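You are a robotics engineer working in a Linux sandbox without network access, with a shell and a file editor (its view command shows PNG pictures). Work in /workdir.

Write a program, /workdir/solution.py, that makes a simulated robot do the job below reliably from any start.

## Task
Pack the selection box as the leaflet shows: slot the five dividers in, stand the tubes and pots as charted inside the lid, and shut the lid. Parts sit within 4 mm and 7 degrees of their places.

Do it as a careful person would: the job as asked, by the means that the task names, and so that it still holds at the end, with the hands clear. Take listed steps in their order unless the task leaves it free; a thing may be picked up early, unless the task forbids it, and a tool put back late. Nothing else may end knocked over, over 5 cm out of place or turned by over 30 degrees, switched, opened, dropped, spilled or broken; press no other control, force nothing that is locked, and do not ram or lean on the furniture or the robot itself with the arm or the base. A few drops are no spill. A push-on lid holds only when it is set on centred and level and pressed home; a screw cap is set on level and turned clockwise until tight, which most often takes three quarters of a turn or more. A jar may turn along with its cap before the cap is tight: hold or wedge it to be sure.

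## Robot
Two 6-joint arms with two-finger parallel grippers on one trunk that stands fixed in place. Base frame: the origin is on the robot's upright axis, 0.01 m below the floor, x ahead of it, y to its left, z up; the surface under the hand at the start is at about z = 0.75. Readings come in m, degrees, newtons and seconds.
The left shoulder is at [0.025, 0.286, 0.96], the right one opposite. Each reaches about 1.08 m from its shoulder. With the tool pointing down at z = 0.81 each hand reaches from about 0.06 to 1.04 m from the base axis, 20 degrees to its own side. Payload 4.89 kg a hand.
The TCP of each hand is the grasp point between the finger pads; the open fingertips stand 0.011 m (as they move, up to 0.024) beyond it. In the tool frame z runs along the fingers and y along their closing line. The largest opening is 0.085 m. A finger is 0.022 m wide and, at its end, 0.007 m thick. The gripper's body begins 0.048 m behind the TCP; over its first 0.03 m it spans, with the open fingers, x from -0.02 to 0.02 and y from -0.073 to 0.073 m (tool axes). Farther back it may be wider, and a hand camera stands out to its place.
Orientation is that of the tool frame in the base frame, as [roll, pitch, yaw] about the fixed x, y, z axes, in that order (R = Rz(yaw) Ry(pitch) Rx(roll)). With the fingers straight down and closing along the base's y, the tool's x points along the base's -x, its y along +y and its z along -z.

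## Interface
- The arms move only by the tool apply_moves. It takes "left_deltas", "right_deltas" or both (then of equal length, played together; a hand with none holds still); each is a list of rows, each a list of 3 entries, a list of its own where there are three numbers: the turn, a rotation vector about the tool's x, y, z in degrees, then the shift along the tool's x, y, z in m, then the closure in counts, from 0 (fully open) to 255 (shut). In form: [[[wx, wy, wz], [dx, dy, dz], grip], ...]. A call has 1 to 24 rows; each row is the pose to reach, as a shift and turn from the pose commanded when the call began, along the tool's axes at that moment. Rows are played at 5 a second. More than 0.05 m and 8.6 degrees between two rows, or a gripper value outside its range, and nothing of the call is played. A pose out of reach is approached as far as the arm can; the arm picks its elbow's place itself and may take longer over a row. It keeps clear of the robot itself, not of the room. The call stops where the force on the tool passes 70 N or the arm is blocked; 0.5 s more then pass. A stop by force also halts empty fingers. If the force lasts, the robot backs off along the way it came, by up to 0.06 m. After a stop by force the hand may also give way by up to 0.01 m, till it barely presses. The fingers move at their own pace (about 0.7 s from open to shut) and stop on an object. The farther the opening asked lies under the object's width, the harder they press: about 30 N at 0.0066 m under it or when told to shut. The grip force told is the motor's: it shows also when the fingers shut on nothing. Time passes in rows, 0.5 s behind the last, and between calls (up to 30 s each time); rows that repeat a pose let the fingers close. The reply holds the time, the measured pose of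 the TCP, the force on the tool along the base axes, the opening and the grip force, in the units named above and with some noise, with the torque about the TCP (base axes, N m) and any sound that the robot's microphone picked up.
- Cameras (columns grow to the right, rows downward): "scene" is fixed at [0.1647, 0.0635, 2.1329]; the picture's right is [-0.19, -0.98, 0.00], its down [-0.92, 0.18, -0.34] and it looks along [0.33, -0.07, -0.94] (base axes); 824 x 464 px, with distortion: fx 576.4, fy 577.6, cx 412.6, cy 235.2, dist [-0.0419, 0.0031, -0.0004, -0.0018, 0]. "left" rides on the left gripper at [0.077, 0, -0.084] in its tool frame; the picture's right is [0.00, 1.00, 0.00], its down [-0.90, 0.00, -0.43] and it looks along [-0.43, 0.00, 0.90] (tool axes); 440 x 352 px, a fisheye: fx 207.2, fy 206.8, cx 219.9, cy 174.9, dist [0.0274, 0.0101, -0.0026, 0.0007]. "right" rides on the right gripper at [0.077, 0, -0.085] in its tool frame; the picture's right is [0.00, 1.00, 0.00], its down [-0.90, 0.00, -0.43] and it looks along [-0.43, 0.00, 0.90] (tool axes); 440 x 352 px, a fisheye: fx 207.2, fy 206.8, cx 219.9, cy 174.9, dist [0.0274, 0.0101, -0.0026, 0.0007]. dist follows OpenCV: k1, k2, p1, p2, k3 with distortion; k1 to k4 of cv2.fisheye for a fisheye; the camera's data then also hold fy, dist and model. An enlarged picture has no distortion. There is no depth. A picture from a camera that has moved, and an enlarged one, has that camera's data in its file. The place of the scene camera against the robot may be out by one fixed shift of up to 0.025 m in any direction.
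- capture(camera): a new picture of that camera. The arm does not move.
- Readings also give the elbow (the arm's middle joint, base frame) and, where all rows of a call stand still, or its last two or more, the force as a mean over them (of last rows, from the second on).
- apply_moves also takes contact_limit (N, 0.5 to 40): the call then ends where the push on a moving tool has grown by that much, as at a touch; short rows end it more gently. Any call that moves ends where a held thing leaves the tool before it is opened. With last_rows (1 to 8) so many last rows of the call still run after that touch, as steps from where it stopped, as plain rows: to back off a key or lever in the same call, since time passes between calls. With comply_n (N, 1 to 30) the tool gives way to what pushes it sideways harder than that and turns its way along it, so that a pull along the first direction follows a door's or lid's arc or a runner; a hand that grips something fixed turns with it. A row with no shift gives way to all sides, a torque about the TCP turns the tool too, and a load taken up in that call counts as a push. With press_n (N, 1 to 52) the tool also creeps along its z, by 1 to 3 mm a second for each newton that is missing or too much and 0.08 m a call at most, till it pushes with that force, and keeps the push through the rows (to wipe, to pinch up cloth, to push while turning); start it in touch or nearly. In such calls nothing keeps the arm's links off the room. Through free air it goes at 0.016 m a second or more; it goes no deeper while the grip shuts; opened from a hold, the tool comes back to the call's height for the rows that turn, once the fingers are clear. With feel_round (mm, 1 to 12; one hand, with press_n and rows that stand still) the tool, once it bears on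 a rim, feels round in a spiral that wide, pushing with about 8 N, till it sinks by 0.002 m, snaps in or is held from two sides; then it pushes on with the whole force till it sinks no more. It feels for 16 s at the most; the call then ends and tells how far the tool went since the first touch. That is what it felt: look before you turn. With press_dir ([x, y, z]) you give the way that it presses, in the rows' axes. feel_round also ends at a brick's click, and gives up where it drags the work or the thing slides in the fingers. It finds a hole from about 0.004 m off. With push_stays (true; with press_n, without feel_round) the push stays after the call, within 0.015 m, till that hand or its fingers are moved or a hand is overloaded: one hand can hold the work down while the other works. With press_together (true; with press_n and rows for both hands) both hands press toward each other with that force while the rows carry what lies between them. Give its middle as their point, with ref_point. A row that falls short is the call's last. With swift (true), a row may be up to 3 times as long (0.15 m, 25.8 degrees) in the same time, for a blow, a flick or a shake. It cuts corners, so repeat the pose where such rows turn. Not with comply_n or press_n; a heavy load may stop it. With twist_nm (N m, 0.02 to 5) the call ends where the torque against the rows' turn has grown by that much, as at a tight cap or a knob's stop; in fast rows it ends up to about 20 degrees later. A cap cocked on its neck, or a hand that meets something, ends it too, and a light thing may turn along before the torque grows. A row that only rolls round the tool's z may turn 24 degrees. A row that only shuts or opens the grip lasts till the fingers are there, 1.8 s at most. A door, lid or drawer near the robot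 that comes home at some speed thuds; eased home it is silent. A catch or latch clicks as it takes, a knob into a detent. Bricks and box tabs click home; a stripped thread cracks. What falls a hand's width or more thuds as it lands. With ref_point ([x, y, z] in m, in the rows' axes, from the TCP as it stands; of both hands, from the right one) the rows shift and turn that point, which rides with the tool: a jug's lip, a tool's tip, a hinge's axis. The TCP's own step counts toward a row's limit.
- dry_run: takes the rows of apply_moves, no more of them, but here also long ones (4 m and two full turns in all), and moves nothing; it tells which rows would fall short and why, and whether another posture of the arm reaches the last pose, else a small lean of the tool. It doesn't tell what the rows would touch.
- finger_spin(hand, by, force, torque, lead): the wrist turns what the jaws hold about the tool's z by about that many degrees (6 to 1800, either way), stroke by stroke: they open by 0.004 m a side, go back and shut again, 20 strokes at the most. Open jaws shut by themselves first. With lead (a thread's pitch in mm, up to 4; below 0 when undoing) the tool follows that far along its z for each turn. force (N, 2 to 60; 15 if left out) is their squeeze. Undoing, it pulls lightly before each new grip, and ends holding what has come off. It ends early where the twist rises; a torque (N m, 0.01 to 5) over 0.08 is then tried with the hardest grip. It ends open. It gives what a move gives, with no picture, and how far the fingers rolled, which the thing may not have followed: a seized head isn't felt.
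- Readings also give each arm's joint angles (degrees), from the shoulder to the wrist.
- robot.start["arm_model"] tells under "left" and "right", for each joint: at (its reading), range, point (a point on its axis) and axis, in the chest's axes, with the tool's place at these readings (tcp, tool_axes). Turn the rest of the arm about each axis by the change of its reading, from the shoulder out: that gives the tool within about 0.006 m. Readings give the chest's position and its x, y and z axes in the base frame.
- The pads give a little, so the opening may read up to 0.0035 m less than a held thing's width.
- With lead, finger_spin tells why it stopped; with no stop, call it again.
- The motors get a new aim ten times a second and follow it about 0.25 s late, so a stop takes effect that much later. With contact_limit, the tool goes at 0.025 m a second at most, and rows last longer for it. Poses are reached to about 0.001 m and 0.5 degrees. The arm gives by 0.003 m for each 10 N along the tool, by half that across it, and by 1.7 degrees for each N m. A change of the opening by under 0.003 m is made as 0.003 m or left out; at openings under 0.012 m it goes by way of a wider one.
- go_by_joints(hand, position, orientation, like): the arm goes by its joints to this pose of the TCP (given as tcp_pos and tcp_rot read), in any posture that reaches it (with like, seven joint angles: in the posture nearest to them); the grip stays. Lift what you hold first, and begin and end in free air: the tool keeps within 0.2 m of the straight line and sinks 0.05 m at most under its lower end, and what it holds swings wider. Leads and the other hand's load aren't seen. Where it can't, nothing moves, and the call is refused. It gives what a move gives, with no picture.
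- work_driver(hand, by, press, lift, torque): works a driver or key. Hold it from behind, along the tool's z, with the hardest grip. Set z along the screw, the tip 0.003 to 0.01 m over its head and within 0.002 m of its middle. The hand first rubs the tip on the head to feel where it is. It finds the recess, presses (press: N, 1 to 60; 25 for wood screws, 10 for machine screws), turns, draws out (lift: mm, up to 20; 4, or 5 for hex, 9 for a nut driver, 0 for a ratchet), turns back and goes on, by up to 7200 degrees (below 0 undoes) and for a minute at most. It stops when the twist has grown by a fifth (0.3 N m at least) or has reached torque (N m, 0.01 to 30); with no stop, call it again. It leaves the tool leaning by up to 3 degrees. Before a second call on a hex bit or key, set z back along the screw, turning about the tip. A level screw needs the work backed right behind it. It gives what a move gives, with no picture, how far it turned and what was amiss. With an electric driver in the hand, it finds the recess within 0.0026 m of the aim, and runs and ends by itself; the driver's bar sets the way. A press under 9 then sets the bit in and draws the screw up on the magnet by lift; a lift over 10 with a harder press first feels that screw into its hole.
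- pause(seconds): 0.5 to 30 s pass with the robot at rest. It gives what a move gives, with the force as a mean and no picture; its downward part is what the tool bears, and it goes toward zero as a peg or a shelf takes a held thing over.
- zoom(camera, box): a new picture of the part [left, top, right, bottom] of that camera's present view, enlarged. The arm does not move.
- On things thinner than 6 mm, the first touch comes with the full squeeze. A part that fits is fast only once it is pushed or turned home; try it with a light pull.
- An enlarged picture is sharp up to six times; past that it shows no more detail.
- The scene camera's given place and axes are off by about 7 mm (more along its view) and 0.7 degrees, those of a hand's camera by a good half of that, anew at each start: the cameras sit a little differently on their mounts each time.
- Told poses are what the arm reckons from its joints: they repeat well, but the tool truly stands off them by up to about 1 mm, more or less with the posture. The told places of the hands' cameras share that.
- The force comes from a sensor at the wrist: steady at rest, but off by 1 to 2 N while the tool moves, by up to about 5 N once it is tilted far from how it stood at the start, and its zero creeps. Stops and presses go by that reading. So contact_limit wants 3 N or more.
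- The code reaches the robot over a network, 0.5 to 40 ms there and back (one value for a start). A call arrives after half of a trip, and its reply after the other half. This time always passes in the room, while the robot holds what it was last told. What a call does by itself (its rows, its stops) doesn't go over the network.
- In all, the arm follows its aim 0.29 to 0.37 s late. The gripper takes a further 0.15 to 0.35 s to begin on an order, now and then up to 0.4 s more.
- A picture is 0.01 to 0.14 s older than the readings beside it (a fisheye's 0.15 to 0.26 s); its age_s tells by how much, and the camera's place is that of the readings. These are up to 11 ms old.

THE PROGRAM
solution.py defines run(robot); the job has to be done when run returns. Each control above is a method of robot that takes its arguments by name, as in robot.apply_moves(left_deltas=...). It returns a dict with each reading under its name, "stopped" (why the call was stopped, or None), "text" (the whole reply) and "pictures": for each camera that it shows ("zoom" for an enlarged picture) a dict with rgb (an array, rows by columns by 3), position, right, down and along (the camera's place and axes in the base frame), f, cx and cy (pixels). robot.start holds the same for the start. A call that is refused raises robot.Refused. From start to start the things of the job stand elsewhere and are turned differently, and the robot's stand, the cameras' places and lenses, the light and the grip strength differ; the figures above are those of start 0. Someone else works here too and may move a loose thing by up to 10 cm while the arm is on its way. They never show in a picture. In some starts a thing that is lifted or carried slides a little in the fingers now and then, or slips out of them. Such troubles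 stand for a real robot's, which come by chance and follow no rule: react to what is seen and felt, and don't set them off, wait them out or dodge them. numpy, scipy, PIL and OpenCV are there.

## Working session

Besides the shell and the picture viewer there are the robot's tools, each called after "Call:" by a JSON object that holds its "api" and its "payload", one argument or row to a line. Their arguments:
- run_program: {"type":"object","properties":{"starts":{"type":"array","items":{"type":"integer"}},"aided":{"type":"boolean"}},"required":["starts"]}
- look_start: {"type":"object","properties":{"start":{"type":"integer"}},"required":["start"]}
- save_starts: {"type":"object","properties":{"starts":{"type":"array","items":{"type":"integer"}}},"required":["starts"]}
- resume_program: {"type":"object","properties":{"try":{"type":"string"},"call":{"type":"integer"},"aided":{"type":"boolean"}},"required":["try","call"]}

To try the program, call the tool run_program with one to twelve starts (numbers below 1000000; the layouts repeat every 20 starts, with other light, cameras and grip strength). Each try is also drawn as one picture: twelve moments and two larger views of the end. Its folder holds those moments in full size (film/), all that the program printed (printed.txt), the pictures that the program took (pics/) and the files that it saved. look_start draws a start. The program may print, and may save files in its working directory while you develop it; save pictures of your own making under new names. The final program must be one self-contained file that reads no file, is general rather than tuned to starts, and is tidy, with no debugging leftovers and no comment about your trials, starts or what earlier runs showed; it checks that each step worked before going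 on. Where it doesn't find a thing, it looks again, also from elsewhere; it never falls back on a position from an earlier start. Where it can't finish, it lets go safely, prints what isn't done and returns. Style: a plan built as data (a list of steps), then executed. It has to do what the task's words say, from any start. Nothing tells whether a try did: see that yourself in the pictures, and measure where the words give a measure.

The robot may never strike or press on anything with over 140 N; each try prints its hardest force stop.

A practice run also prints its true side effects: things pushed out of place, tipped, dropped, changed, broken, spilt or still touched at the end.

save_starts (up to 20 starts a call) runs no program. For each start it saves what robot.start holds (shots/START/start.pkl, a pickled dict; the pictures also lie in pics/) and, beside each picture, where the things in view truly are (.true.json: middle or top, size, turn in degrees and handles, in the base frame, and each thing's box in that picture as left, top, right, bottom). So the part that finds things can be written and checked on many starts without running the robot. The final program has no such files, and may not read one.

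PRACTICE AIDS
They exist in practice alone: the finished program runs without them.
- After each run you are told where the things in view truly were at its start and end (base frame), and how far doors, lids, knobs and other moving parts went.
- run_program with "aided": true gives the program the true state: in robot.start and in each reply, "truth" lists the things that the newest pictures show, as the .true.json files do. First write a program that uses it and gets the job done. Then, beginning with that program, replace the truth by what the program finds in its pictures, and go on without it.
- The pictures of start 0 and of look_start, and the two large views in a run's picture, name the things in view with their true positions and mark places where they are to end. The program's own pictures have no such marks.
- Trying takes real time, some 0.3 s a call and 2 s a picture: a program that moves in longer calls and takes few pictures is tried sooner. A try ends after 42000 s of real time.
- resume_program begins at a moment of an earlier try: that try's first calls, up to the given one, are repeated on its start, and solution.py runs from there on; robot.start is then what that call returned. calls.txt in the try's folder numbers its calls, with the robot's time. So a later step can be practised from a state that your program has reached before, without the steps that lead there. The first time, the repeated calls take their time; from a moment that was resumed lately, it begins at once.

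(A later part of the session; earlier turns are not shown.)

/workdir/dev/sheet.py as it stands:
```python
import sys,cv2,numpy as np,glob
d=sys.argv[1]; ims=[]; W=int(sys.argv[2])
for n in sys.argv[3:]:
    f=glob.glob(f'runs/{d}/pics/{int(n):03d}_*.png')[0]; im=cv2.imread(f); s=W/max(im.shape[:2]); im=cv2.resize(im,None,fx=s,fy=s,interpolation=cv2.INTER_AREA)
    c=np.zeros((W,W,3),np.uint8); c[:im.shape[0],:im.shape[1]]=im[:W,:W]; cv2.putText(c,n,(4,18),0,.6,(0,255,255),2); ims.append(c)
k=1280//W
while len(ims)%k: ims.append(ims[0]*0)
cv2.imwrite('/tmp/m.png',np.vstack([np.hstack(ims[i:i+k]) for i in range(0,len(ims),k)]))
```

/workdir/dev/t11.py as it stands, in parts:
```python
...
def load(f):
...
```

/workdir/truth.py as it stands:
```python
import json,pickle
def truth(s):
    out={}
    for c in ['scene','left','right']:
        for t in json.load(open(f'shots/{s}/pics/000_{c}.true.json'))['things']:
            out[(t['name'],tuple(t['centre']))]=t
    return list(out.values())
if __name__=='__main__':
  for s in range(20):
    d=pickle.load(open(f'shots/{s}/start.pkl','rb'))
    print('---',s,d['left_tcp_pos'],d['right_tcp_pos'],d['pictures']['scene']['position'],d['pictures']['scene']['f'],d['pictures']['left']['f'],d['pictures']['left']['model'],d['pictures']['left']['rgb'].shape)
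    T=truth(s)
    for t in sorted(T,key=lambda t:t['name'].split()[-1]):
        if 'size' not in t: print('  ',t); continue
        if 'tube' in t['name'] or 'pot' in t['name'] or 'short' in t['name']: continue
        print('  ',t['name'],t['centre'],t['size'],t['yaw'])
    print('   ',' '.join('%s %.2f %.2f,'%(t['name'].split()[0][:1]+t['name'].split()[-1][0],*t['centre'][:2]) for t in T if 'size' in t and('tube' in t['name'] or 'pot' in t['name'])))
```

```bash
cd /workdir && cat src/50_bench.py | sed -n 1,330p
```

```text
# ---------------------------------------------------------------- the bench and ways across it

class Bench:
    """What is known of the things on the bench, and how the arms get about between them."""

    def __init__(self, robot):
        self.arms = [Arm(robot, "left"), Arm(robot, "right")]
        self.table, self.box, self.holder, self.leaflet = NOMINAL_TABLE, None, None, None
        self.lid_angle, self.landmarks = LID_OPEN, None     # the latter: where the job's things first stood
        self.dividers = [Divider("long divider", LONG_HALF)]
        self.dividers += [Divider("short divider", SHORT_HALF) for _ in SHORT_SEATS_X]
        self.sweets = {(kind, colour): Sweet(kind, colour) for kind in ("tube", "pot") for colour in IS_COLOUR}
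        self.parts = self.dividers + list(self.sweets.values())

    def set_box(self, pose):
        for part in self.parts:
            if part.packed:
                part.pose = pose @ inverse(self.box) @ part.pose
        self.box = pose

    def lid(self, opened):
        """The lid's frame: origin on the hinge, the free edge toward -y, the top toward z."""
        return self.box @ shift(0, BOX_Y, BOX_TOP) @ turn("x", -opened)

    def lid_solid(self, opened):
        return Solid(self.lid(opened), (-BOX_X, -2 * BOX_Y, 0), (BOX_X, 0, LID_DEPTH))

    def seats(self):
        """Where the dividers stand in the holder, the long one first."""
        return [self.holder @ shift(0, LONG_SEAT, HOLDER_TOP)] + [
            self.holder @ shift(x, SHORT_SEAT_Y, HOLDER_TOP) @ turn("z", 90) for x in SHORT_SEATS_X]

    def over_box(self, point):
        return bool((abs(apply(inverse(self.box), point)[:2]) < (BOX_X + 0.005, BOX_Y + 0.005)).all())

    def ground(self, point):
        """The height of what a thing at that point would stand on."""
        for pose, halves, height in ((self.box, (BOX_X, BOX_Y), BOX_FLOOR), (self.holder, HOLDER_HALF, HOLDER_TOP)):
            if pose is not None and (abs(apply(inverse(pose), point)[:2]) < halves).all():
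                return self.table + height
        return self.table

    def holding(self, part):
        return next((arm for arm in self.arms if arm.load is part), None)

    def solids(self, *without):
        """All obstacles but the named fixtures and the given parts."""
        found = {"table": [Solid(np.eye(4), (-1, -2, 0), (2, 2, self.table))]}
        if self.box is None:
            found["unknown"] = [Solid(np.eye(4), (WORK_X[0], -2, 0), (2, 2, self.table + 0.27))]
        else:
            found["lid"] = [self.lid_solid(self.lid_angle)]
            found["box"] = [Solid(self.box @ turn("z", yaw), low, (BOX_X, BOX_Y, BOX_TOP)) for yaw in (0, 180)
                            for low in ((BOX_X - WALL - RIB, -BOX_Y, 0), (-BOX_X, BOX_Y - WALL - RIB, 0))]
            found["box"].append(Solid(self.box, (-BOX_X, -BOX_Y, 0), (BOX_X, BOX_Y, BOX_FLOOR)))
        if self.holder is not None:
            found["holder"] = [Solid(self.holder, (-HOLDER_HALF, -HOLDER_HALF, 0),
                                     (HOLDER_HALF, HOLDER_HALF, HOLDER_TOP))]
            found["holder"] += [Solid(seat @ shift(x * side), (-0.011, -0.0085, 0), (0.011, 0.0085, 0.01))
                                for seat, x in zip(self.seats(), HOLDER_BLOCKS) for side in (-1, 1)]
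        if self.leaflet is not None:
            found["leaflet"] = [Solid(self.leaflet @ turn("y", LEAFLET_LEAN), (0, -LEAFLET_HALF, 0),
                                      (0.15, LEAFLET_HALF, LEAFLET_LENGTH))]
        for part in self.parts:
            if part.pose is not None and not self.holding(part):
                found[part] = [part.solid()]
        return [solid for key, some in found.items() if key not in without for solid in some]

    def screens(self, *without):
        return self.solids("unknown", "table", "holder", *without)

    def clutter(self):
        """Where other jobs' things may be, to either side of this one's: the arms' links keep out of there."""
        if self.landmarks is None:
            return [Solid(np.eye(4), (-1, -2, 0), (2, 2, self.table + CLUTTER_RIGHT))]
        across = apply(inverse(self.leaflet), self.landmarks)[:, 1]
        return [Solid(self.leaflet, (-2, across.min() - 0.03, 0), (2, -2, CLUTTER_RIGHT)),
                Solid(self.leaflet, (-2, across.max() + 0.03, 0), (2, 2, CLUTTER_LEFT))]

    def link_gaps(self, arm, poses, solids):
        links = arm.posture(poses)[2]
        return np.min([solid.gap(links) for solid in solids], (0, 2)) - LINK_RADIUS

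    def gaps(self, arm, poses, body, solids):
        """For each tool pose, the least gap from the hand and arm to an obstacle."""
        return np.minimum(least_gaps(poses, body, solids), self.link_gaps(arm, poses, solids + self.clutter()))

    def clearance(self, arm, poses, body, solids):
        """The same gaps, with -1 for poses that are out of reach."""
        poses = np.asarray(poses)
        gaps, reached = np.full(len(poses), -1.0), np.isfinite(arm.posture(poses)[0])
        gaps[reached] = self.gaps(arm, poses[reached], body, solids)
        return gaps

    def raised(self, arm, pose, height):
        """The pose lifted to a height over the bench, drawn in as far as the reach needs."""
        inward = unit((arm.shoulder - pose[:3, 3]) * (1, 1, 0))
        up = max(0.0, self.table + height - pose[2, 3]) * UP
        options = [shift(*up + inward * pull) @ pose for pull in np.arange(0, 0.25, 0.015)]
        return options[int(np.argmax(arm.posture(options, True)[0] < MAX_SPAN - 0.006))]

    def climb(self, arm, pose, body, solids):
        """Short steps up from a tight spot, shifting and tilting the hand as room and reach need."""
        steps = np.array(list(itertools.product(*[(0, -0.01, 0.01)] * 2, (0.02, 0.005), *[(0, -5, 5)] * 2, [0])))
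        gains = steps[:, 2] - 0.2 * norm(steps[:, :2]) - 0.0004 * norm(steps[:, 3:])
        changes, way = np.array([nudge(step) for step in steps]), []
        while pose[2, 3] < self.table + TRAVEL_HEIGHTS[-1]:
            options = shift(*pose[:3, 3]) @ changes @ frame(pose[:3, :3])
            room = np.minimum(self.gaps(arm, options, body, solids), 0.028)
            strain = np.clip(arm.posture(options, True)[0] - (MAX_SPAN - 0.012), 0, 1)
            pose = options[np.argmax(gains + 4 * room - 2 * strain)]
            way.append(pose)
        return way

    def routes(self, arm, goal, body, solids):
        """Lists of poses by which to get to the goal, the simplest first."""
        yield []
        for height in TRAVEL_HEIGHTS:
            yield [self.raised(arm, pose, height) for pose in (arm.aim, goal)]
        climbs = [[pose] + self.climb(arm, pose, body, solids) for pose in (arm.aim, goal)]
        for detour, height in itertools.product((False, True), TRAVEL_HEIGHTS):
            up, down = (way[:1] + [pose for pose in way if pose[2, 3] < self.table + height] for way in climbs)
            middle = (0.55, 0.2 * arm.side, self.table + height)
            yield up + [frame(way[-1][:3, :3], middle) for way in (up, down) if detour] + down[::-1]

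    def way_to(self, arm, goal):
        """The stops of the lowest clear way for the hand to the goal, or None."""
        body = arm.body() if arm.load else np.vstack([arm.body(), arm.body(arm.opening)])
        solids, start = self.solids() + [self.other(arm).obstacle()], arm.aim
        end_gaps = self.gaps(arm, [start, goal], body, solids)
        best = (-np.inf, None)
        for vias in self.routes(arm, goal, body, solids):
            stops = [start] + vias + [goal]
            stops = [b for a, b in zip(stops, stops[1:]) if distance(a, b) > 1e-4 or angle(a, b) > 0.02]
            if not stops:
                return []
            rows = np.array([row for a, b in zip([start] + stops, stops) for row in arm.leg(a, b, 0.015)])
            if not np.isfinite(arm.posture(rows, True)[0][3:]).all():
                continue
            wanted = np.min([np.minimum(0.024, gap + 0.15 * norm(rows[:, :3, 3] - end[:3, 3])) - 0.002
                             for gap, end in zip(end_gaps, (start, goal))], 0)
            gaps = self.gaps(arm, rows, body, solids)
            slack = (gaps - wanted).min()
            if slack > best[0] and (gaps >= np.minimum(wanted, 0.003)).all():
                best = (slack, stops)
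            if slack >= 0:
                break
        return best[1]

    def travel(self, arm, goal):
        way = self.way_to(arm, goal)
        if way is None:
            raise Trouble(f"no clear way for the {arm.name} hand")
        if way:
            arm.move(*way)

    def park(self, arm):
        rest = shift(0.33, 0.64 * arm.side, NOMINAL_TABLE + 0.34) @ pointing(30 * arm.side)
        if distance(arm.aim, rest) > 0.02:
            self.travel(arm, rest)

    def go(self, arm, goal):
        """Takes the hand to the goal, with the other arm out of the way."""
        self.park(self.other(arm))
        self.travel(arm, goal)

    def come_near(self, arm, goal):
        """Takes the hand to the goal unless it is close to it already."""
        if distance(arm.aim, goal) > 0.01 or angle(arm.aim, goal) > 5:
            self.go(arm, goal)
            arm.settle()

    def other(self, arm):
        return self.arms[1 - self.arms.index(arm)]

    def viewpoints(self, arm, points, ranges, screens):
        """Clear poses from which to look at the points: (tool pose, slant of the view, which show)."""
        middle, options = (points.min(0) + points.max(0)) / 2, []
        for heading, tilt, slant, far in itertools.product(range(0, 360, 30), (-25, 0, 18, 35), (8, 22), ranges):
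            sight = apply(turn("y", -slant), (0, 0, far)) + arm.camera[:3, 3]
            options.append((shift(*middle) @ pointing(heading, tilt) @ shift(*-sight), abs(tilt + slant)))
        body, poses = arm.body(), [pose for pose, _ in options]
        clear = self.clearance(arm, poses, body, self.solids()) > 0.04
        clear &= arm.posture(poses)[0] < MAX_SPAN - 0.008
        for pose, slant in itertools.compress(options, clear):
            arm.lens.pose, arm.lens.screen = pose @ arm.camera, moved_balls(pose, body[:-1])
            yield pose, slant, arm.lens.sees(points, screens)

    def look_at(self, points, ranges, screens=None, arms=None, weights=None, slant=0, unlike=(), over=0.0):
        """Brings the best placed camera to where it sees most of the points, from another side
        than the views 'unlike' and with the hand at least 'over' the bench; returns the arm and its view."""
        weights = np.ones(len(points)) if weights is None else weights
        middle, choices = points.mean(0), []
        for arm in arms or self.arms:
            for pose, view_slant, seen in self.viewpoints(arm, points, ranges, screens or self.screens()):
                if pose[2, 3] < self.table + over:
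                    continue
                side = unit((pose @ arm.camera)[:3, 3] - middle)
                apart = min([norm(side - unit(view.eye - middle)) for view in unlike] + [0.8])
                choices.append((10 * (1 - weights[seen].sum() / weights.sum()) + abs(view_slant - slant) / 40
                                - 6 * apart + distance(arm.aim, pose) + angle(arm.aim, pose) / 200, arm, pose))
        if not choices:
            raise Trouble("no camera can be brought there")
        _, arm, pose = min(choices, key=lambda choice: choice[0])
        self.go(arm, pose)
        return arm, arm.picture(surround(points, 0.025))


def surround(points, margin):
    return (np.asarray(points)[:, None] + circle(margin, 0, 8)).reshape(-1, 3)
```

```bash
cd /workdir && ls runs/034_start210/film; ls runs/034_start210/pics | grep png | tail -28 | tr '\n' ' '; grep -n "CLUTTER" src/10_geometry.py; sed -n 20,60p dev/views.py; cat src/60_survey.py
```

```text
00_0s.png
01_28s.png
02_55s.png
03_93s.png
04_127s.png
05_163s.png
06_208s.png
07_257s.png
08_325s.png
09_452s.png
10_571s.png
11_690s.png
290_zoom.png 299_zoom.png 302_zoom.png 305_zoom.png 308_zoom.png 312_zoom.png 315_zoom.png 319_zoom.png 326_zoom.png 329_zoom.png 332_zoom.png 336_zoom.png 339_zoom.png 342_zoom.png 345_zoom.png 351_zoom.png 361_zoom.png 365_zoom.png 368_zoom.png 374_zoom.png 377_zoom.png 381_zoom.png 392_zoom.png 401_zoom.png 404_zoom.png 408_zoom.png 411_zoom.png 414_zoom.png 32:CLUTTER_RIGHT, CLUTTER_LEFT = 0.1, 0.025    # the heights of other jobs' things: machine parts, and cloth
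    def view(s,i):
        a=s.arm(i); p=dict(list(s.L[i][2]['pictures'].values())[0]); p['rgb']=cv2.imread(s.file[i])[...,::-1]
        v=View(p,a.gains,moved_balls(a.pose,a.body(min(a.width,.085))[:-1])); v.pose=v.pose@a.mount; return v
    def truth(s,i,name):
        w=name.split(); return [t for t in s.L[i][2].get('truth') or [] if all(x in t['name'] for x in w)]
    def lines(s,pat):
        return [(int(l[1:l.index(']')]),l) for l in s.log if l.startswith('[') and re.search(pat,l)]
def draw(v,items=(),text=''):
    im=np.ascontiguousarray(np.clip(v.rgb,0,255).astype(np.uint8)[...,::-1])
    for pose,parts,col in items:
        for part in parts:
            for u in v.outline(pose,part,[])[1]: cv2.circle(im,tuple(int(round(x)) for x in u),0,col,-1)
    cv2.putText(im,text,(3,14),0,.5,(0,255,255),1); return im
def sheet(ims,cols=3,scale=1,out='/tmp/m.png'):
    h=max(i.shape[0] for i in ims);w=max(i.shape[1] for i in ims)
    ims=[cv2.copyMakeBorder(i,0,h-i.shape[0],0,w-i.shape[1],0) for i in ims]
    while len(ims)%cols: ims.append(ims[0]*0)
    m=np.vstack([np.hstack(ims[i:i+cols]) for i in range(0,len(ims),cols)])
    cv2.imwrite(out,cv2.resize(m,None,fx=scale,fy=scale,interpolation=cv2.INTER_AREA))
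def state(r,i):
    """(packer, arm, view) as they were at picture i"""
    if not hasattr(r,'snap'): r.snap=pickle.load(open(r.d+'/snap.pkl','rb')); r.packer=Packer(r.robot)
    g=r.snap[i]; p=r.packer; p.box,p.holder,p.leaflet,p.table=g['box'],g['holder'],g['leaflet'],g['table']
    sq=lambda P:None if P is None else frame(Rotation.from_matrix(P[:3,:3]).as_matrix(),P[:3,3]); p.box=sq(p.box); g["poses"]=[sq(x) for x in g["poses"]]
    for x,a,b,c in zip(p.parts,g['poses'],g['packed'],g['places']): x.pose,x.packed,x.place=a,b,c
    for a in p.arms: a.load=None; a.reading=r.L[i-1][2]; a.aim=a.pose
    a=p.arms[g['arm']=='right']; a.gains,a.mount=g['gains'],g['mount']
    if g['grasp']: a.load=p.parts[g['load']]; a.grasp=Grasp(**g['grasp'])
    pic=dict(list(r.L[i][2]['pictures'].values())[0]); pic['rgb']=cv2.imread(r.file[i])[...,::-1]
    a.level=g.get('level',np.eye(4)); v=View(pic,a.gains,g['screen']); v.pose=a.level@v.pose@a.mount; return p,a,v
def true_box(r,i):
    while not [t for t in r.truth(i,'selection box') if 'yaw' in t]: i-=1
    b=[t for t in r.truth(i,'selection box') if 'yaw' in t][0]; return shift(*b['centre'][:2],b['foot_top_z'][0])@turn('z',b['yaw'])


# ---------------------------------------------------------------- finding things

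class Survey(Bench):
    """Finds the things and keeps track of them."""

    def __init__(self, robot):
        super().__init__(robot)
        self.chart = {}
        self.overviews = [View(p, white_gains(p["rgb"])) for p in robot.start["pictures"].values()]

    def overview(self, arm, x, y):
        self.go(arm, shift(x, y, self.table + 0.36) @ pointing(0))
        return arm.picture()

    def search(self, name, pattern, yaws, least):
        """The rough pose of a fixture: from the last overviews, or else from new ones."""
        stands = [(arm, x, y * arm.side) for x, y in ((0.55, 0.1), (0.7, 0.3)) for arm in self.arms]
        while True:
            if self.overviews:
                pose, score = spot(self.overviews, pattern, self.table, yaws)
                dbg('search', name, pose[:2, 3], yaw_of(pose), score)
                if score > least:
                    return pose
            if not stands:
                raise Trouble(f"the {name} is not to be seen")
            self.overviews = [self.overview(*stands.pop(0))]

    def fit_box(self, views, reach, height_error=0.0, mount_freedom=(0,) * 6, contents=()):
        freedom = (reach / 2, reach / 2, height_error, 0, 0, 200 * reach)
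        fit = fit_outline(views, [BOX_SHAPE, *contents], self.box, freedom, reach,
                          self.screens("box", *self.dividers), mount_freedom=mount_freedom)
        dbg('fit_box', apply(inverse(self.box), fit.pose[:3, 3]) * 1e3, wrap(yaw_of(fit.pose) - yaw_of(self.box)), fit.share, fit.count)
        return fit

    def measure_lid(self, view):
        """Updates how far the lid stands open, if the view shows it: a touch may have swung it."""
        fit = fit_outline([view], [LID_SHAPE], self.lid(self.lid_angle), (0, 0, 0, 5, 0, 0), 0.025)
        swing = inverse(self.box) @ fit.pose
        dbg('lid', math.degrees(math.atan2(swing[1, 2], swing[2, 2])), fit.share, fit.count)
        if fit.share > 0.4 and fit.count > 20:
            self.lid_angle = math.degrees(math.atan2(swing[1, 2], swing[2, 2]))

    def whiten(self, arm, view):
        """Balances the hand's camera on the grey bench around the box."""
        around = apply(self.box, lattice(np.linspace(-0.16, 0.16, 33), np.linspace(-0.09, 0.09, 19), [0]))
        shade = Solid(self.box, (-0.135, -0.065, -0.01), (0.135, 0.09, BOX_TOP))
        around = around[view.sees(around, [self.lid_solid(self.lid_angle), shade])]
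        if len(around) > 20:
            arm.gains = arm.gains * view.whiten(around)

    def box_points(self):
        return apply(self.box, lattice(np.linspace(-BOX_X, BOX_X, 5), (-BOX_Y, 0, BOX_Y - 0.006), [BOX_TOP]))

    def find_leaflet(self):
        yaws = range(-44, 45, 2)
        rough = self.search("leaflet", LEAFLET_PATTERN, yaws[::2], 0.45)
        points = apply(rough @ turn("y", LEAFLET_LEAN), lattice([0], np.linspace(-0.27, 0.27, 7), (-0.03, 0.1, 0.22)))
        _, view = self.look_at(points, (0.42, 0.5, 0.58), slant=30)
        pose, score = spot([view], LEAFLET_PATTERN, self.table, yaws)
        dbg('leaflet', pose[:2, 3], yaw_of(pose), score)
        if score < 0.45:
            self.overviews = []
            raise Trouble("the leaflet is not where it seemed to be")
        self.leaflet = pose

    def find_box(self):
        """Finds the box near its last place, or else wherever it is."""
        if self.box is None or not self.look_for_box(self.box):
            if not self.look_for_box(self.search("box", BOX_PATTERN, range(0, 360, 4), 0.35)):
                raise Trouble("the box is not where it seemed to be")

    def look_for_box(self, guess):
        """Measures the box's place if it is within some centimetres of the guess; returns whether it is."""
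        last, fits = self.box, []
        self.set_box(guess)
        arm, view = self.look_at(surround(self.box_points(), 0.015), (0.33, 0.4), self.screens("box", *self.parts))
        self.whiten(arm, view)
        for along in (0, -0.04, 0.04):
            self.set_box(guess @ shift(along))
            self.set_box(self.fit_box([view], 0.03, 0.015 * (last is None)).pose)
            fits.append(self.fit_box([view], 0.008, 0.015 * (last is None)))
        fit = max(fits, key=lambda one: one.share * one.count)
        if fit.share < 0.65:
            self.set_box(last)
            self.overviews = []
            return False
        self.set_box(fit.pose)
        self.table = self.box[2, 3]
        self.measure_lid(view)
        return True

    def track_box(self, view):
        """Brings the box's place up to date from a close view, with a wider look if it has moved."""
        grid = [Shape(apply(one.place, one.shapes[0].corners), (is_pale,), (0, BOX_TOP))
                for one in self.dividers if all(other.packed for other in self.dividers)]
        for looked in (False, True):
            fit = self.fit_box([view], 0.005, contents=grid)
            if fit.share > (0.42 if grid else 0.7) and distance(fit.pose, self.box) < 0.004:
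                self.set_box(fit.pose)
                return
            if not looked:
                dbg('BOX MOVED?')
                self.find_box()

    def calibrate(self, arm):
        """Finds how a hand's camera truly sits, from unlike views of the box."""
        views, used = [], []
        options = [(pose, seen.mean() - slant / 400) for pose, slant, seen
                   in self.viewpoints(arm, self.box_points(), (0.28, 0.36), self.screens("box"))]
        for _ in range(5):
            pose, _ = max(options, key=lambda option: 150 * option[1] + min(
                [angle(option[0], p) + 60 * norm(option[0][:3, 2] - p[:3, 2]) for p in used], default=0))
            used.append(pose)
        headings = arm.posture(used + [arm.aim])[1]
        order = np.argsort(headings[:-1])
        for k in order if headings[-1] < headings[:-1].mean() else order[::-1]:
            self.go(arm, used[k])
            views.append(arm.picture(surround(apply(self.box, BOX_SHAPE.corners), 0.025)))
            self.whiten(arm, views[-1])
        fit = self.fit_box(views, 0.016, 0.01, (0.004,) * 3 + (0.5,) * 3)
        dbg('mount', fit.remount[:3, 3] * 1e3, Rotation.from_matrix(fit.remount[:3, :3]).as_rotvec(degrees=True), 'box', fit.pose[:3, 3], yaw_of(fit.pose))
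        if fit.share < 0.6:
            self.find_box()
            raise Trouble("the views of the box do not agree")
        level = shift(z=self.table - fit.pose[2, 3] if self.other(arm).calibrated else 0.0)
        arm.correct(fit.remount, level)
        self.set_box(level @ fit.pose)
        self.table = self.box[2, 3]
        for view in views:
            view.pose = level @ view.pose
            self.scan(view)

    def read_chart(self):
        """Reads which sweet goes where: rings are tubes and discs are pots."""
        cells = list(itertools.product((1, -1), range(-2, 3)))
        marks = np.array([(0.045 * column, -0.0535 - 0.0208 * row, LID_DEPTH - WALL) for row, column in cells])
        lid = self.lid(self.lid_angle)
        rim = [Solid(lid, (-BOX_X, y, 0), (BOX_X, y + WALL, LID_DEPTH)) for y in (-2 * BOX_Y, -WALL)]
        rim.append(Solid(lid, (-BOX_X, -2 * BOX_Y, LID_DEPTH), (BOX_X, 0, LID_DEPTH + 0.01)))
        rim += [Solid(lid, (x, -2 * BOX_Y, 0), (x + WALL, 0, LID_DEPTH)) for x in (-BOX_X, BOX_X - WALL)]
        _, view = self.look_at(apply(lid, surround(marks, 0.01)), (0.28, 0.36), screens=rim, slant=50)
        for cell, mark in zip(cells, marks):
            ring, middle = (view.colours(apply(lid, mark + circle(r, 0))) for r in (0.01, 0.002))
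            colour = max(IS_COLOUR, key=lambda name: IS_COLOUR[name](ring).mean())
            self.chart[cell] = ("pot" if IS_COLOUR[colour](middle).mean() > 0.5 else "tube", colour)
            dbg('chart', cell, self.chart[cell], IS_COLOUR[colour](ring).mean(), IS_COLOUR[colour](middle).mean())
        if set(self.chart.values()) != set(self.sweets):
            raise Trouble("the chart could not be read")

    def find_holder(self):
        rough = self.search("divider holder", HOLDER_PATTERN, range(0, 90, 5), 0.3)
        points = apply(rough, lattice(*[np.linspace(-0.1, 0.1, 5)] * 2, [0.035]))
        _, view = self.look_at(points, (0.3, 0.38))
        self.holder = spot([view], HOLDER_PATTERN, self.table, range(0, 90, 3))[0]
        fit = fit_outline([view], [HOLDER_SHAPE], self.holder, (0.01, 0.01, 0, 0, 0, 5), 0.015, self.screens())
        dbg('fit_holder', fit.share, fit.count)
        if fit.share < 0.5:
            self.holder, self.overviews = None, []
            raise Trouble("the divider holder is not where it seemed to be")

        def filled(yaw):
            self.holder = fit.pose @ turn("z", yaw)
            top = lattice(np.linspace(-0.04, 0.04, 30), [0], [DIVIDER_HEIGHT])
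            return sum(is_pale(view.colours(apply(seat, top))).mean() for seat in self.seats())
        dbg('filled', [round(filled(y), 2) for y in range(0, 360, 90)])
        self.holder = fit.pose @ turn("z", max(range(0, 360, 90), key=filled))
        for divider, seat in zip(self.dividers, self.seats()):
            divider.pose = seat
        self.scan(view)

    def scan(self, view):
        """Updates the loose sweets from a view; returns those that it shows standing."""
        fits, screens = {}, self.screens(*self.parts)
        for kind, colour, point in cap_candidates(view, self.table + 0.0435):
            sweet = self.sweets[kind, colour]
            if sweet.packed or sweet.fallen or self.holding(sweet) or not view.sees([point], screens)[0]:
                continue
            fit = fit_outline([view], sweet.shapes, shift(*point[:2], self.ground(point)),
                              (0.004, 0.004, 0, 0, 0, 0), 0.005, screens)
            dbg('  cand', sweet.name, fit.pose[:3, 3], fit.share, fit.count)
            if fit.share > 0.45 and fit.count > (fits[sweet].count if sweet in fits else 45):
                fits[sweet] = fit
        for sweet, fit in fits.items():
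            sweet.pose = fit.pose @ turn("z", 0 if sweet.pose is None else yaw_of(sweet.pose))
        return list(fits)

    def refit(self, view, part, reach=0.003):
        """Corrects a part's place on the level from a view; returns whether it showed there."""
        about = shift(*(part.pose @ part.middle)[:3, 3]) @ turn("z", yaw_of(part.pose))
        freedom = np.array([reach, reach, 0, 0, 0, 1.5])
        if slope(part.pose[:3, 2]) < 5:     # a cap shows no turn, and a divider's edge hardly its ends
            freedom[0 if isinstance(part, Divider) else 5] = 0
        fit = fit_outline([view], part.shapes, part.pose, freedom, reach, self.screens(part), about)
        dbg('refit', part.name, (fit.pose - part.pose)[:2, 3] * 1e3, fit.share, fit.count, 'TRUE', true_off(part, fit.pose))
        shown = fit.share > 0.33 and fit.count > 25
        if shown:
            part.pose = fit.pose
        return shown

    def silhouette(self, view, part):
        match = part.colour_test(view.smooth)
        if isinstance(part, Divider):       # in the box and on the holder nothing else is pale
            inside = Solid(self.box, (0.004 - BOX_X, 0.004 - BOX_Y, 0.004), (BOX_X - 0.004, BOX_Y - 0.004, 0.028))
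            for backdrop in (inside, Solid(self.holder, (-0.076, -0.076, 0.003), (0.076, 0.076, 0.005))):
                match |= is_pale(view.smooth) & np.isfinite(backdrop.entry(view.eye, view.rays()))
        unlike = [other for other in self.parts if other.colour_test is not part.colour_test]
        unlike += ["table", "box"] + ["holder"] * (part.colour_test is not IS_COLOUR["orange"])
        return Silhouette(view, match, self.table, self.solids(part), self.solids(part, *unlike))

    def locate(self, part, near):
        """Works out how a part lies near a point from three views, and again if it is at their edge."""
        size = np.ptp(part.skin[:, :3], axis=0).max()
        for _ in range(2):
            points, views = surround(surround([near], size / 3), 0.015 + size / 4), []
            for slant in (0, 40, 40):
                views.append(self.look_at(points, (0.2 + size / 3, 0.34), slant=slant, unlike=views)[1])
                self.scan(views[-1])
            pose = self.pose_in(views, part, near)
            if pose is None or norm((pose @ part.middle)[:2, 3] - near[:2]) < 0.05:
                break
            near = (pose @ part.middle)[:3, 3]
        part.pose = pose

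    def pose_in(self, views, part, near):
        """The pose near a point in which the views show the part, or None."""
        silhouettes = [self.silhouette(view, part) for view in views]
        grid = lattice(*[np.arange(-0.08, 0.08, 0.004) + x for x in near[:2]], self.table + np.arange(0, 0.07, 0.004))
        votes = sum(one.view.at(one.view.project(grid.reshape(-1, 18, 3)), cv2.blur(np.float32(one.mask), (15, 15)))
                    for one in silhouettes).ravel().astype(float) ** 4 + 1e-9
        chance = np.random.default_rng(0)
        guesses = np.array([shift(*middle) @ turn("z", chance.uniform(0, 360))
                            @ turn("y", chance.choice((0, 0, chance.uniform(-70, 70))))
                            @ turn("x", chance.choice((0, 90, 90, 180, chance.uniform(0, 180))))
                            for middle in chance.choice(grid, 2500, p=votes / votes.sum())]) @ inverse(part.middle)
        pose, support = match_silhouettes(silhouettes, part.skin, guesses, self.table + BOX_FLOOR * self.over_box(near))
        dbg('LOCATE', part.name, support * 1e6, slope(pose[:3, 2]), 'TRUE', true_off(part, pose))
        if isinstance(part, Sweet):         # turned about its axis so that its x points up
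            pose = pose @ turn("z", math.degrees(math.atan2(pose[2, 1], pose[2, 0])))
            if self.over_box(near):         # half hidden, but with nothing to mistake for it
                return pose if support > 6e-5 else None
        return part.confirm(views, pose, self.screens(part)) if support > 2e-4 else None

    def try_patches(self, part, views, near, tried):
        """Looks closely at the next two patches of a part's colour: it may lie there, or be half hidden."""
        patches = [patch for view in views for patch in self.silhouette(view, part).patches(self.table + 0.02, 1.5e-4)]
        fresh = (patch for patch in sorted(patches, key=lambda point: norm(point - near))
                 if part.pose is None and all(norm(patch - other) > 0.03 for other in tried))
        for patch in itertools.islice(fresh, 2):
            dbg('patch', part.name, patch[:2])
            tried.append(patch)
            self.locate(part, patch)

    def find(self, parts, near, spread):
        """Looks over the bench, outward from a point, till each of the parts has been seen."""
        places = bench_grid(self.table + 0.03, 0.03, (0.33, 1.15), (-0.6, 0.65)).reshape(-1, 3)
        fixtures = self.screens("box", *self.parts)
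        places = places[np.min([solid.gap(places) for solid in fixtures], 0) > 0.01]
        odds, views, tried = np.exp(-norm((places - near)[:, :2]) / spread), [], {part: [] for part in parts}
        close = norm(places[:, None] - places) < 0.16
        for look in range(14):
            if all(part.pose is not None for part in parts):
                return
            group = close[(close @ odds).argmax()]
            _, view = self.look_at(places[group], (0.33, 0.42), fixtures, weights=odds[group], over=0.2)
            views.append(view)
            self.scan(view)
            shown = view.sees(surround(places, 0.015), fixtures).reshape(len(places), -1)
            odds[shown.all(1)] *= 0.01
            odds[group] *= 0.5
            for part in parts:
                if part.pose is None and (part.last_seen is not None or look > 5):
                    self.try_patches(part, views, near, tried[part])
        missing = [part.name for part in parts if part.pose is None]
        if missing:
            raise Trouble("not to be seen: " + ", ".join(missing))

    def find_sweets(self):
        self.find(list(self.sweets.values()), self.box[:3, 3] + (0, -0.15, 0), 0.15)
        self.landmarks = np.vstack([[part.pose[:3, 3] for part in self.parts], self.box_points()])
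```

```bash
cd /workdir && python3 dev/sheet.py 034_start210 320 302 305 308 315 332 336 345 392 401 404 408 414
```

```text
(no output)
```

View /tmp/m.png

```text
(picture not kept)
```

```bash
cd /workdir && grep -n "^def \|^class \|    def " src/20_vision.py; awk '/^def fit_outline/,/^class Silhouette/' src/20_vision.py | head -90; awk '/^def match_silhouettes/,/^def zzz/' src/20_vision.py | head -60
```

```text
5:def tint(hue, spread, least, most=1.0):
7:    def test(rgb):
13:def is_pale(rgb):
26:class Shape:
34:class View:
37:    def __init__(self, picture, gains, screen=np.zeros((0, 4))):
48:    def eye(self):
51:    def whiten(self, points):
58:    def rays(self):
64:    def pixels(self, local):
75:    def project(self, points):
78:    def frames(self, points):
82:    def sees(self, points, solids=()):
92:    def at(self, uv, image=None):
97:    def colours(self, points):
102:    def edges(self, uv, normals, tests, reach):
124:    def outline(self, pose, shape, solids):
144:def white_gains(rgb):
156:class Fit:
163:def fit_outline(views, shapes, pose, freedom, reach, solids=(), about=None, mount_freedom=(0,) * 6):
175:    def unpack(x):
180:    def misses(x):
202:        def costs(x):
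211:class Silhouette:
214:    def __init__(self, view, match, table, solids, alike):
230:    def disc(self, width):
233:    def patches(self, height, least):
241:    def support(self, poses, skin, blur):
252:def match_silhouettes(silhouettes, skin, guesses, floor):
276:def bench_grid(z, step, xs=WORK_X, ys=WORK_Y):
281:def spot(views, pattern, table, yaws):
309:def island(half_x, half_y, border):
def fit_outline(views, shapes, pose, freedom, reach, solids=(), about=None, mount_freedom=(0,) * 6):
    """Moves a model, and the camera's mount if that is free, till its outline meets the edges.

    freedom is the expected error along and round the axes of the frame 'about', or else the model's
    own (0 where fixed), and reach is how far off the edges are sought.
    """
    about = pose if about is None else about
    model = np.linalg.solve(about, pose)
    spread = np.r_[freedom, mount_freedom].astype(float)
    free = np.flatnonzero(spread)
    cameras = {view: view.pose for view in views}

    def unpack(x):
        full = np.zeros(12)
        full[free] = x * spread[free]
        return about @ nudge(full[:6]) @ model, nudge(full[6:])

    def misses(x):
        placed, mounted = unpack(x)
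        return np.concatenate([
            ((view.pixels(apply(inverse(cameras[view] @ mounted) @ placed, points)) - uv) * normals).sum(1)
            for view, points, uv, normals in found])

    x = np.zeros(len(free))
    for part_of_reach in (1, 0.5, 0.15, 0):
        placed, mounted = unpack(x)
        found, sought = [], 0
        for view, shape in itertools.product(views, shapes):
            view.pose = cameras[view] @ mounted
            points, uv, normals = view.outline(placed, shape, solids)
            if len(points):
                scale = view.focal[0] / distance(view.pose, placed)
                offsets, ok = view.edges(uv, normals, shape.tests, int(part_of_reach * reach * scale) + 3)
                found.append((view, points[ok], (uv + offsets[:, None] * normals)[ok], normals[ok]))
                sought += len(points)
        if sum(len(entry[1]) for entry in found) < 12:
            return Fit(pose, 0.0, 0, np.eye(4))
        soft = 0.6 + 0.2 * part_of_reach * reach * scale

        def costs(x):
            miss = misses(x) / soft
            return np.r_[0.5 * np.sign(miss) * np.sqrt(np.log1p(miss ** 2)), x]
        x = least_squares(costs, x, max_nfev=25).x
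    good = int((abs(misses(x)) < max(1.2, 0.0005 * scale)).sum())
    placed, mounted = unpack(x)
    return Fit(placed, good / sought, good, mounted)


class Silhouette:
def match_silhouettes(silhouettes, skin, guesses, floor):
    """Breeds guessed poses of a skin till one fills the silhouettes; returns it with its support.

    A skin's rows are points of the coloured surface with their normals, as long as their areas.
    """
    chance, middle = np.random.default_rng(0), skin[:, :3].mean(0)
    poses = guesses[:, None]
    for size, families in zip(np.geomspace(0.006, 0.0004, 24), np.geomspace(60, 3, 24).astype(int)):
        flat = poses.reshape(-1, 4, 4)
        sunk = np.maximum(floor - (skin[:, :3] @ flat[:, 2, :3].T + flat[:, 2, 3]).min(0), 0)
        support = sum(one.support(flat, skin, size / 3 + 0.0004) for one in silhouettes) - 0.1 * sunk
        support = support.reshape(poses.shape[:2])
        order = np.argsort(-support.max(1))[:families]
        best = poses[order, support[order].argmax(1)]
        steps = chance.normal(size=(families, 24, 6)) * size * (chance.random((families, 24, 6)) < 0.5)
        steps[:, 0] = 0
        levers = np.hypot(*(np.roll(np.ptp(skin[:, :3], axis=0), k) for k in (1, 2))) / 2
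        changes = np.tile(np.eye(4), (families, 24, 1, 1))
        turns = Rotation.from_rotvec((steps[..., 3:] / levers).reshape(-1, 3)).as_matrix()
        changes[..., :3, :3], changes[..., :3, 3] = turns.reshape(families, 24, 3, 3), steps[..., :3]
        poses = best[:, None] @ shift(*middle) @ changes @ shift(*-middle)
    return best[0], float(support.max()) / len(silhouettes)


def bench_grid(z, step, xs=WORK_X, ys=WORK_Y):
    x, y = np.meshgrid(np.arange(*xs, step), np.arange(*ys, step))
    return np.stack([x, y, np.full_like(x, z)], -1)


def spot(views, pattern, table, yaws):
    """The pose on the bench at which a pattern of colour patches matches best, and its score.

    A pattern lists (colour test, height, patches), each patch as (x0, x1, y0, y1, weight).
    """
    step, size = 0.004, 60
    maps = []
    for test, height, _ in pattern:
        grid = bench_grid(table + height, step)
        colours = [view.colours(grid) for view in views]
        hits = [test(c) for c in colours]
        looks = sum((hit | (c.max(-1) > 60)).astype(np.float32) for hit, c in zip(hits, colours))
        maps.append(sum(hit.astype(np.float32) for hit in hits) / np.maximum(looks, 1))
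    around = bench_grid(0, 1, (-size, size + 1), (-size, size + 1)) * step
    best = (-np.inf, None)
    for yaw in yaws:
        x, y, _ = np.moveaxis(apply(turn("z", -yaw), around), -1, 0)
        score = 0
        for image, (_, _, patches) in zip(maps, pattern):
            masks = [((x >= x0) & (x <= x1) & (y >= y0) & (y <= y1), w) for x0, x1, y0, y1, w in patches]
            kernel = sum(w * mask / mask.sum() for mask, w in masks)
            score = score + cv2.filter2D(image, -1, kernel, borderType=cv2.BORDER_CONSTANT)
        if score.max() > best[0]:
            x, y, _ = grid[np.unravel_index(score.argmax(), score.shape)]
            best = (float(score.max()), shift(x, y, table) @ turn("z", yaw))
    return best[1], best[0]


def island(half_x, half_y, border):
    """Patches that score 1 for a rectangle of a colour with none of it around."""
    ratio = half_x * half_y / ((half_x + border) * (half_y + border) - half_x * half_y)
```

```bash
cd /workdir && cat > dev/t12.py <<'E'
import pickle,glob,re,numpy as np,sys
for d in sorted(glob.glob('runs/0[23]*/')):
    try: log=open(d+'log.txt').read().split('\n')
    except: continue
    if int(d[5:8])<int(sys.argv[1]): continue
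    L=None; plan=None
    for l in log:
        if 'PLAN' in l: plan=l
        if 'gripped' in l and plan and 'divider' in plan and not ' w 0.002' in plan:
            L=L or pickle.load(open(d+'rec.pkl','rb')); i=int(l[1:l.index(']')]); a='left' if ' left ' in plan else 'right'
            print(d[5:-1],plan[:95],l)
            j=i
            while 'contact_limit' not in L[j][1]: j-=1
            print('    ',' | '.join('z%.1f f%.0f w%.1f%s'%(L[k][2][a+'_tcp_pos'][2]*1e3-750,L[k][2][a+'_ft_force'][2],L[k][2][a+'_gripper_width']*1e3,'!' if L[k][2]['stopped'] else '') for k in range(j,min(i+2,len(L))) if a+'_tcp_pos' in L[k][2]))
E
python3 dev/t12.py 22
```

```text
022_start7 [25] PLAN short divider left 1.86 tilt 0.7176 w 0.02723 -0.0301 40.88 0.035 [0. 0. 0.] [30] gripped True 0.01787 0.0361 0
     z26.4 f1 w36.1! | z58.5 f-0 w36.1
022_start7 [43] PLAN short divider left 1.825 tilt 0.3659 w 0.02723 -0.01505 41.09 0.035 [0. 0. 0.] [48] gripped True 0.01844 0.0361 0.1
     z26.6 f1 w36.1! | z58.1 f-0 w36.1
022_start7 [61] PLAN short divider left 1.814 tilt 0.4175 w 0.02723 -0.0301 41.27 0.035 [0. 0. 0.] [66] gripped True 0.01848 0.0361 0
     z26.9 f0 w36.1! | z58.0 f0 w36.1
022_start7 [79] PLAN short divider left 1.815 tilt 0.4206 w 0.02723 -0.0301 41.33 0.035 [0. 0. 0.] [84] gripped True 0.01915 0.0361 0.1
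     z27.1 f0 w36.1! | z57.3 f0 w36.1
024_start7 [24] PLAN short divider left 2.129 tilt 39.81 w 0.028 -0.04504 34.13 0.042 [0. 0. 0.] [33] gripped True 0.004231 0.028 18
     z12.6 f2 w41.7! | z14.1 f3 w41.7 | z14.3 f2 w28.0 | z58.3 f2 w28.0
028_start133 [453] PLAN short divider left 0.8277 tilt 0.655 w 0.028 -0.0301 -45.72 0.042 [0. 0. 0.] [462] gripped False 0.001724 0.0279 17.8
     z18.6 f3 w42.0 | z19.9 f7 w27.9 | z19.9 f6 w27.9 | z66.6 f-1 w27.9
029_start133 [125] PLAN short divider left 0.9848 tilt 2.165 w 0.028 0.01505 -46.18 0.042 [0. 0. 0.] [135] gripped True 0.003132 0.0232 0
     z19.4 f1 w42.0! | z20.4 f-0 w42.0 | z23.1 f4 w14.1! | z22.9 f4 w23.2 | z23.1 f-0 w42.4
029_start133 [248] PLAN short divider left 0.8175 tilt 0.2565 w 0.028 -0.0301 -46.05 0.042 [0. 0. 0.] [257] gripped False 0.001739 0.0279 17.3
     z18.4 f4 w42.4 | z20.0 f6 w27.9 | z20.0 f6 w27.9 | z66.5 f-0 w27.9
031_start153 [222] PLAN short divider left 0.8148 tilt 0.2173 w 0.028 0.0301 -24.2 0.042 [ 0. -0.  0.] [232] gripped False 0.001758 0.0281 21
     z24.7 f3 w42.0 | z26.5 f8 w28.1 | z26.5 f7 w28.1 | z73.2 f-0 w28.1
```

```bash
cd /workdir && cat dev/t6.py; cat dev/ed.py; ls runs/0{2[4-9],3*}_*/locate*.pkl | wc -l; grep -n "def nudge" -A6 src/10_geometry.py; grep -n "def slope" -A4 src/10_geometry.py; grep -n "def gap" -A10 src/10_geometry.py | head -30;  grep -n "def least_gaps" -A18 src/10_geometry.py
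```

```text
import sys,pickle,time; sys.path[:0]=['dev','.']
from sol import *
import sol
from truth import truth
sol.dbg=lambda *a:None
class R: pass
def setup(s):
    r=R(); r.start=pickle.load(open(f'shots/{s}/start.pkl','rb')); p=Packer(r); T=truth(s)
    b=[t for t in T if t['name']=='selection box'][0]; p.table=b['foot_top_z'][0]; p.box=shift(*b['centre'][:2],p.table)@turn('z',b['yaw'])
    l=[t for t in T if t['name']=='long divider'][0]; p.holder=shift(*l['centre'][:2],p.table)@turn('z',l['yaw'])@shift(y=-LONG_SEAT)
    p.leaflet=p.search('leaflet', LEAFLET_PATTERN, range(-45, 46, 3), 0.45)
    for d,x in zip(p.dividers,p.seats()): d.pose=x
    for t in T:
        w=t['name'].split()
        if (w[-1],w[0]) in p.sweets and len(w)==3: p.sweets[w[-1],w[0]].pose=shift(*t['centre'][:2],p.table)
    steps = [(p.dividers[0], shift(z=BOX_FLOOR))] + [(p.dividers[1 + i], shift((i - 1.5) * PITCH, 0, BOX_FLOOR) @ turn('z', 90)) for i in range(4)]
    steps += [(p.sweets['tube', c], shift((i - 2) * PITCH, PITCH / 2, BOX_FLOOR)) for i, c in enumerate('green purple red orange yellow'.split())]
    steps += [(p.sweets['pot', c], shift((i - 2) * PITCH, -PITCH / 2, BOX_FLOOR)) for i, c in enumerate(IS_COLOUR)]
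    p.landmarks=np.array([x.pose[:3,3] for x in p.parts if x.pose is not None]+list(p.box_points()))
    for part,place in steps: part.place=place
    return p,steps
if __name__=='__main__':
  for s in (map(int,sys.argv[1:]) if sys.argv[1:] else range(20)):
    p,steps=setup(s); t=time.time(); o=[]
    for part,place in steps:
        if part.pose is None: o.append('?'); continue
        try:
            a,g,st=p.plan_pick(part); a.load,a.grasp,aim,a.aim=part,g,a.aim,st.high(part.pose)
            w=p.best_way_down(a,[p.box@place]); a.load=None; a.aim=aim
            o.append('%s%d:%.0f%s%s'%(a.name[0],round(slope(-st.low(part.pose)[:3,2])),st.cost,'+%.0f'%w[0].cost if w else 'RELAY','NUDGE' if norm(st.aside) else ''))
        except TypeError: o.append('--')
        part.pose=p.box@place
    print(s,' '.join(o),'%.0fs'%(time.time()-t))
def sub(p,old,new,upto=None):
    p='/workdir/src/'+p+'.py'; s=open(p).read()
    assert s.count(old)==1,(s.count(old),old)
    if upto: i=s.index(old); old=s[i:s.index(upto,i+1)]
    open(p,'w').write(s.replace(old,new))
G,V,A,P,B,S,K='10_geometry 20_vision 30_arm 40_parts 50_bench 60_survey 70_pack'.split()
35
62:def nudge(six):
63-    """The pose of a shift and a rotation vector."""
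64-    return frame(cv2.Rodrigues(np.radians(six[3:]))[0], six[:3])
65-
66-
67-def inverse(pose):
68-    return frame(pose[:3, :3].T, -pose[:3, :3].T @ pose[:3, 3])
99:def slope(vector):
100-    """The angle between a unit vector and straight up."""
101-    return math.degrees(math.acos(np.clip(vector[2], -1, 1)))
102-
103-
134:    def gap(self, points):
135-        q = abs(apply(self.to_local, points)) - self.half
136-        x, y, z = q[..., 0] + self.rounding, q[..., 1] + self.rounding, q[..., 2]
137-        side = np.hypot(np.maximum(x, 0), np.maximum(y, 0)) + np.minimum(np.maximum(x, y), 0)
138-        side -= self.rounding
139-        return np.hypot(np.maximum(side, 0), np.maximum(z, 0)) + np.minimum(np.maximum(side, z), 0)
140-
141-    def entry(self, eye, rays):
142-        """How far along each unit ray from the eye the solid begins (inf where the ray misses)."""
143-        start, rays = apply(self.to_local, eye), rays @ self.to_local[:3, :3].T + 1e-9
144-        a, b = (-self.half - 0.001 - start) / rays, (self.half + 0.001 - start) / rays
--
158:    def gap(self, points):
159-        gaps = cdist(points.reshape(-1, 3), self.balls[:, :3]) - self.balls[:, 3]
160-        return gaps.min(1).reshape(points.shape[:-1])
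161-
162-
163-def least_gaps(poses, body, solids):
164-    """For each pose of a body of balls, its least gap to the solids."""
165-    poses = np.asarray(poses)
166-    centres = body[:, :3] @ np.swapaxes(poses[..., :3, :3], -1, -2) + poses[..., None, :3, 3]
167-    reach = (norm(body[:, :3]) + body[:, 3]).max() + 0.05
168-    gaps = np.full(poses.shape[:-2], 0.05)
163:def least_gaps(poses, body, solids):
164-    """For each pose of a body of balls, its least gap to the solids."""
165-    poses = np.asarray(poses)
166-    centres = body[:, :3] @ np.swapaxes(poses[..., :3, :3], -1, -2) + poses[..., None, :3, 3]
167-    reach = (norm(body[:, :3]) + body[:, 3]).max() + 0.05
168-    gaps = np.full(poses.shape[:-2], 0.05)
169-    for solid in solids:
170-        near = solid.gap(poses[..., :3, 3]) < reach
171-        gaps[near] = np.minimum(gaps[near], (solid.gap(centres[near]) - body[:, 3]).min(-1))
172-    return gaps
```

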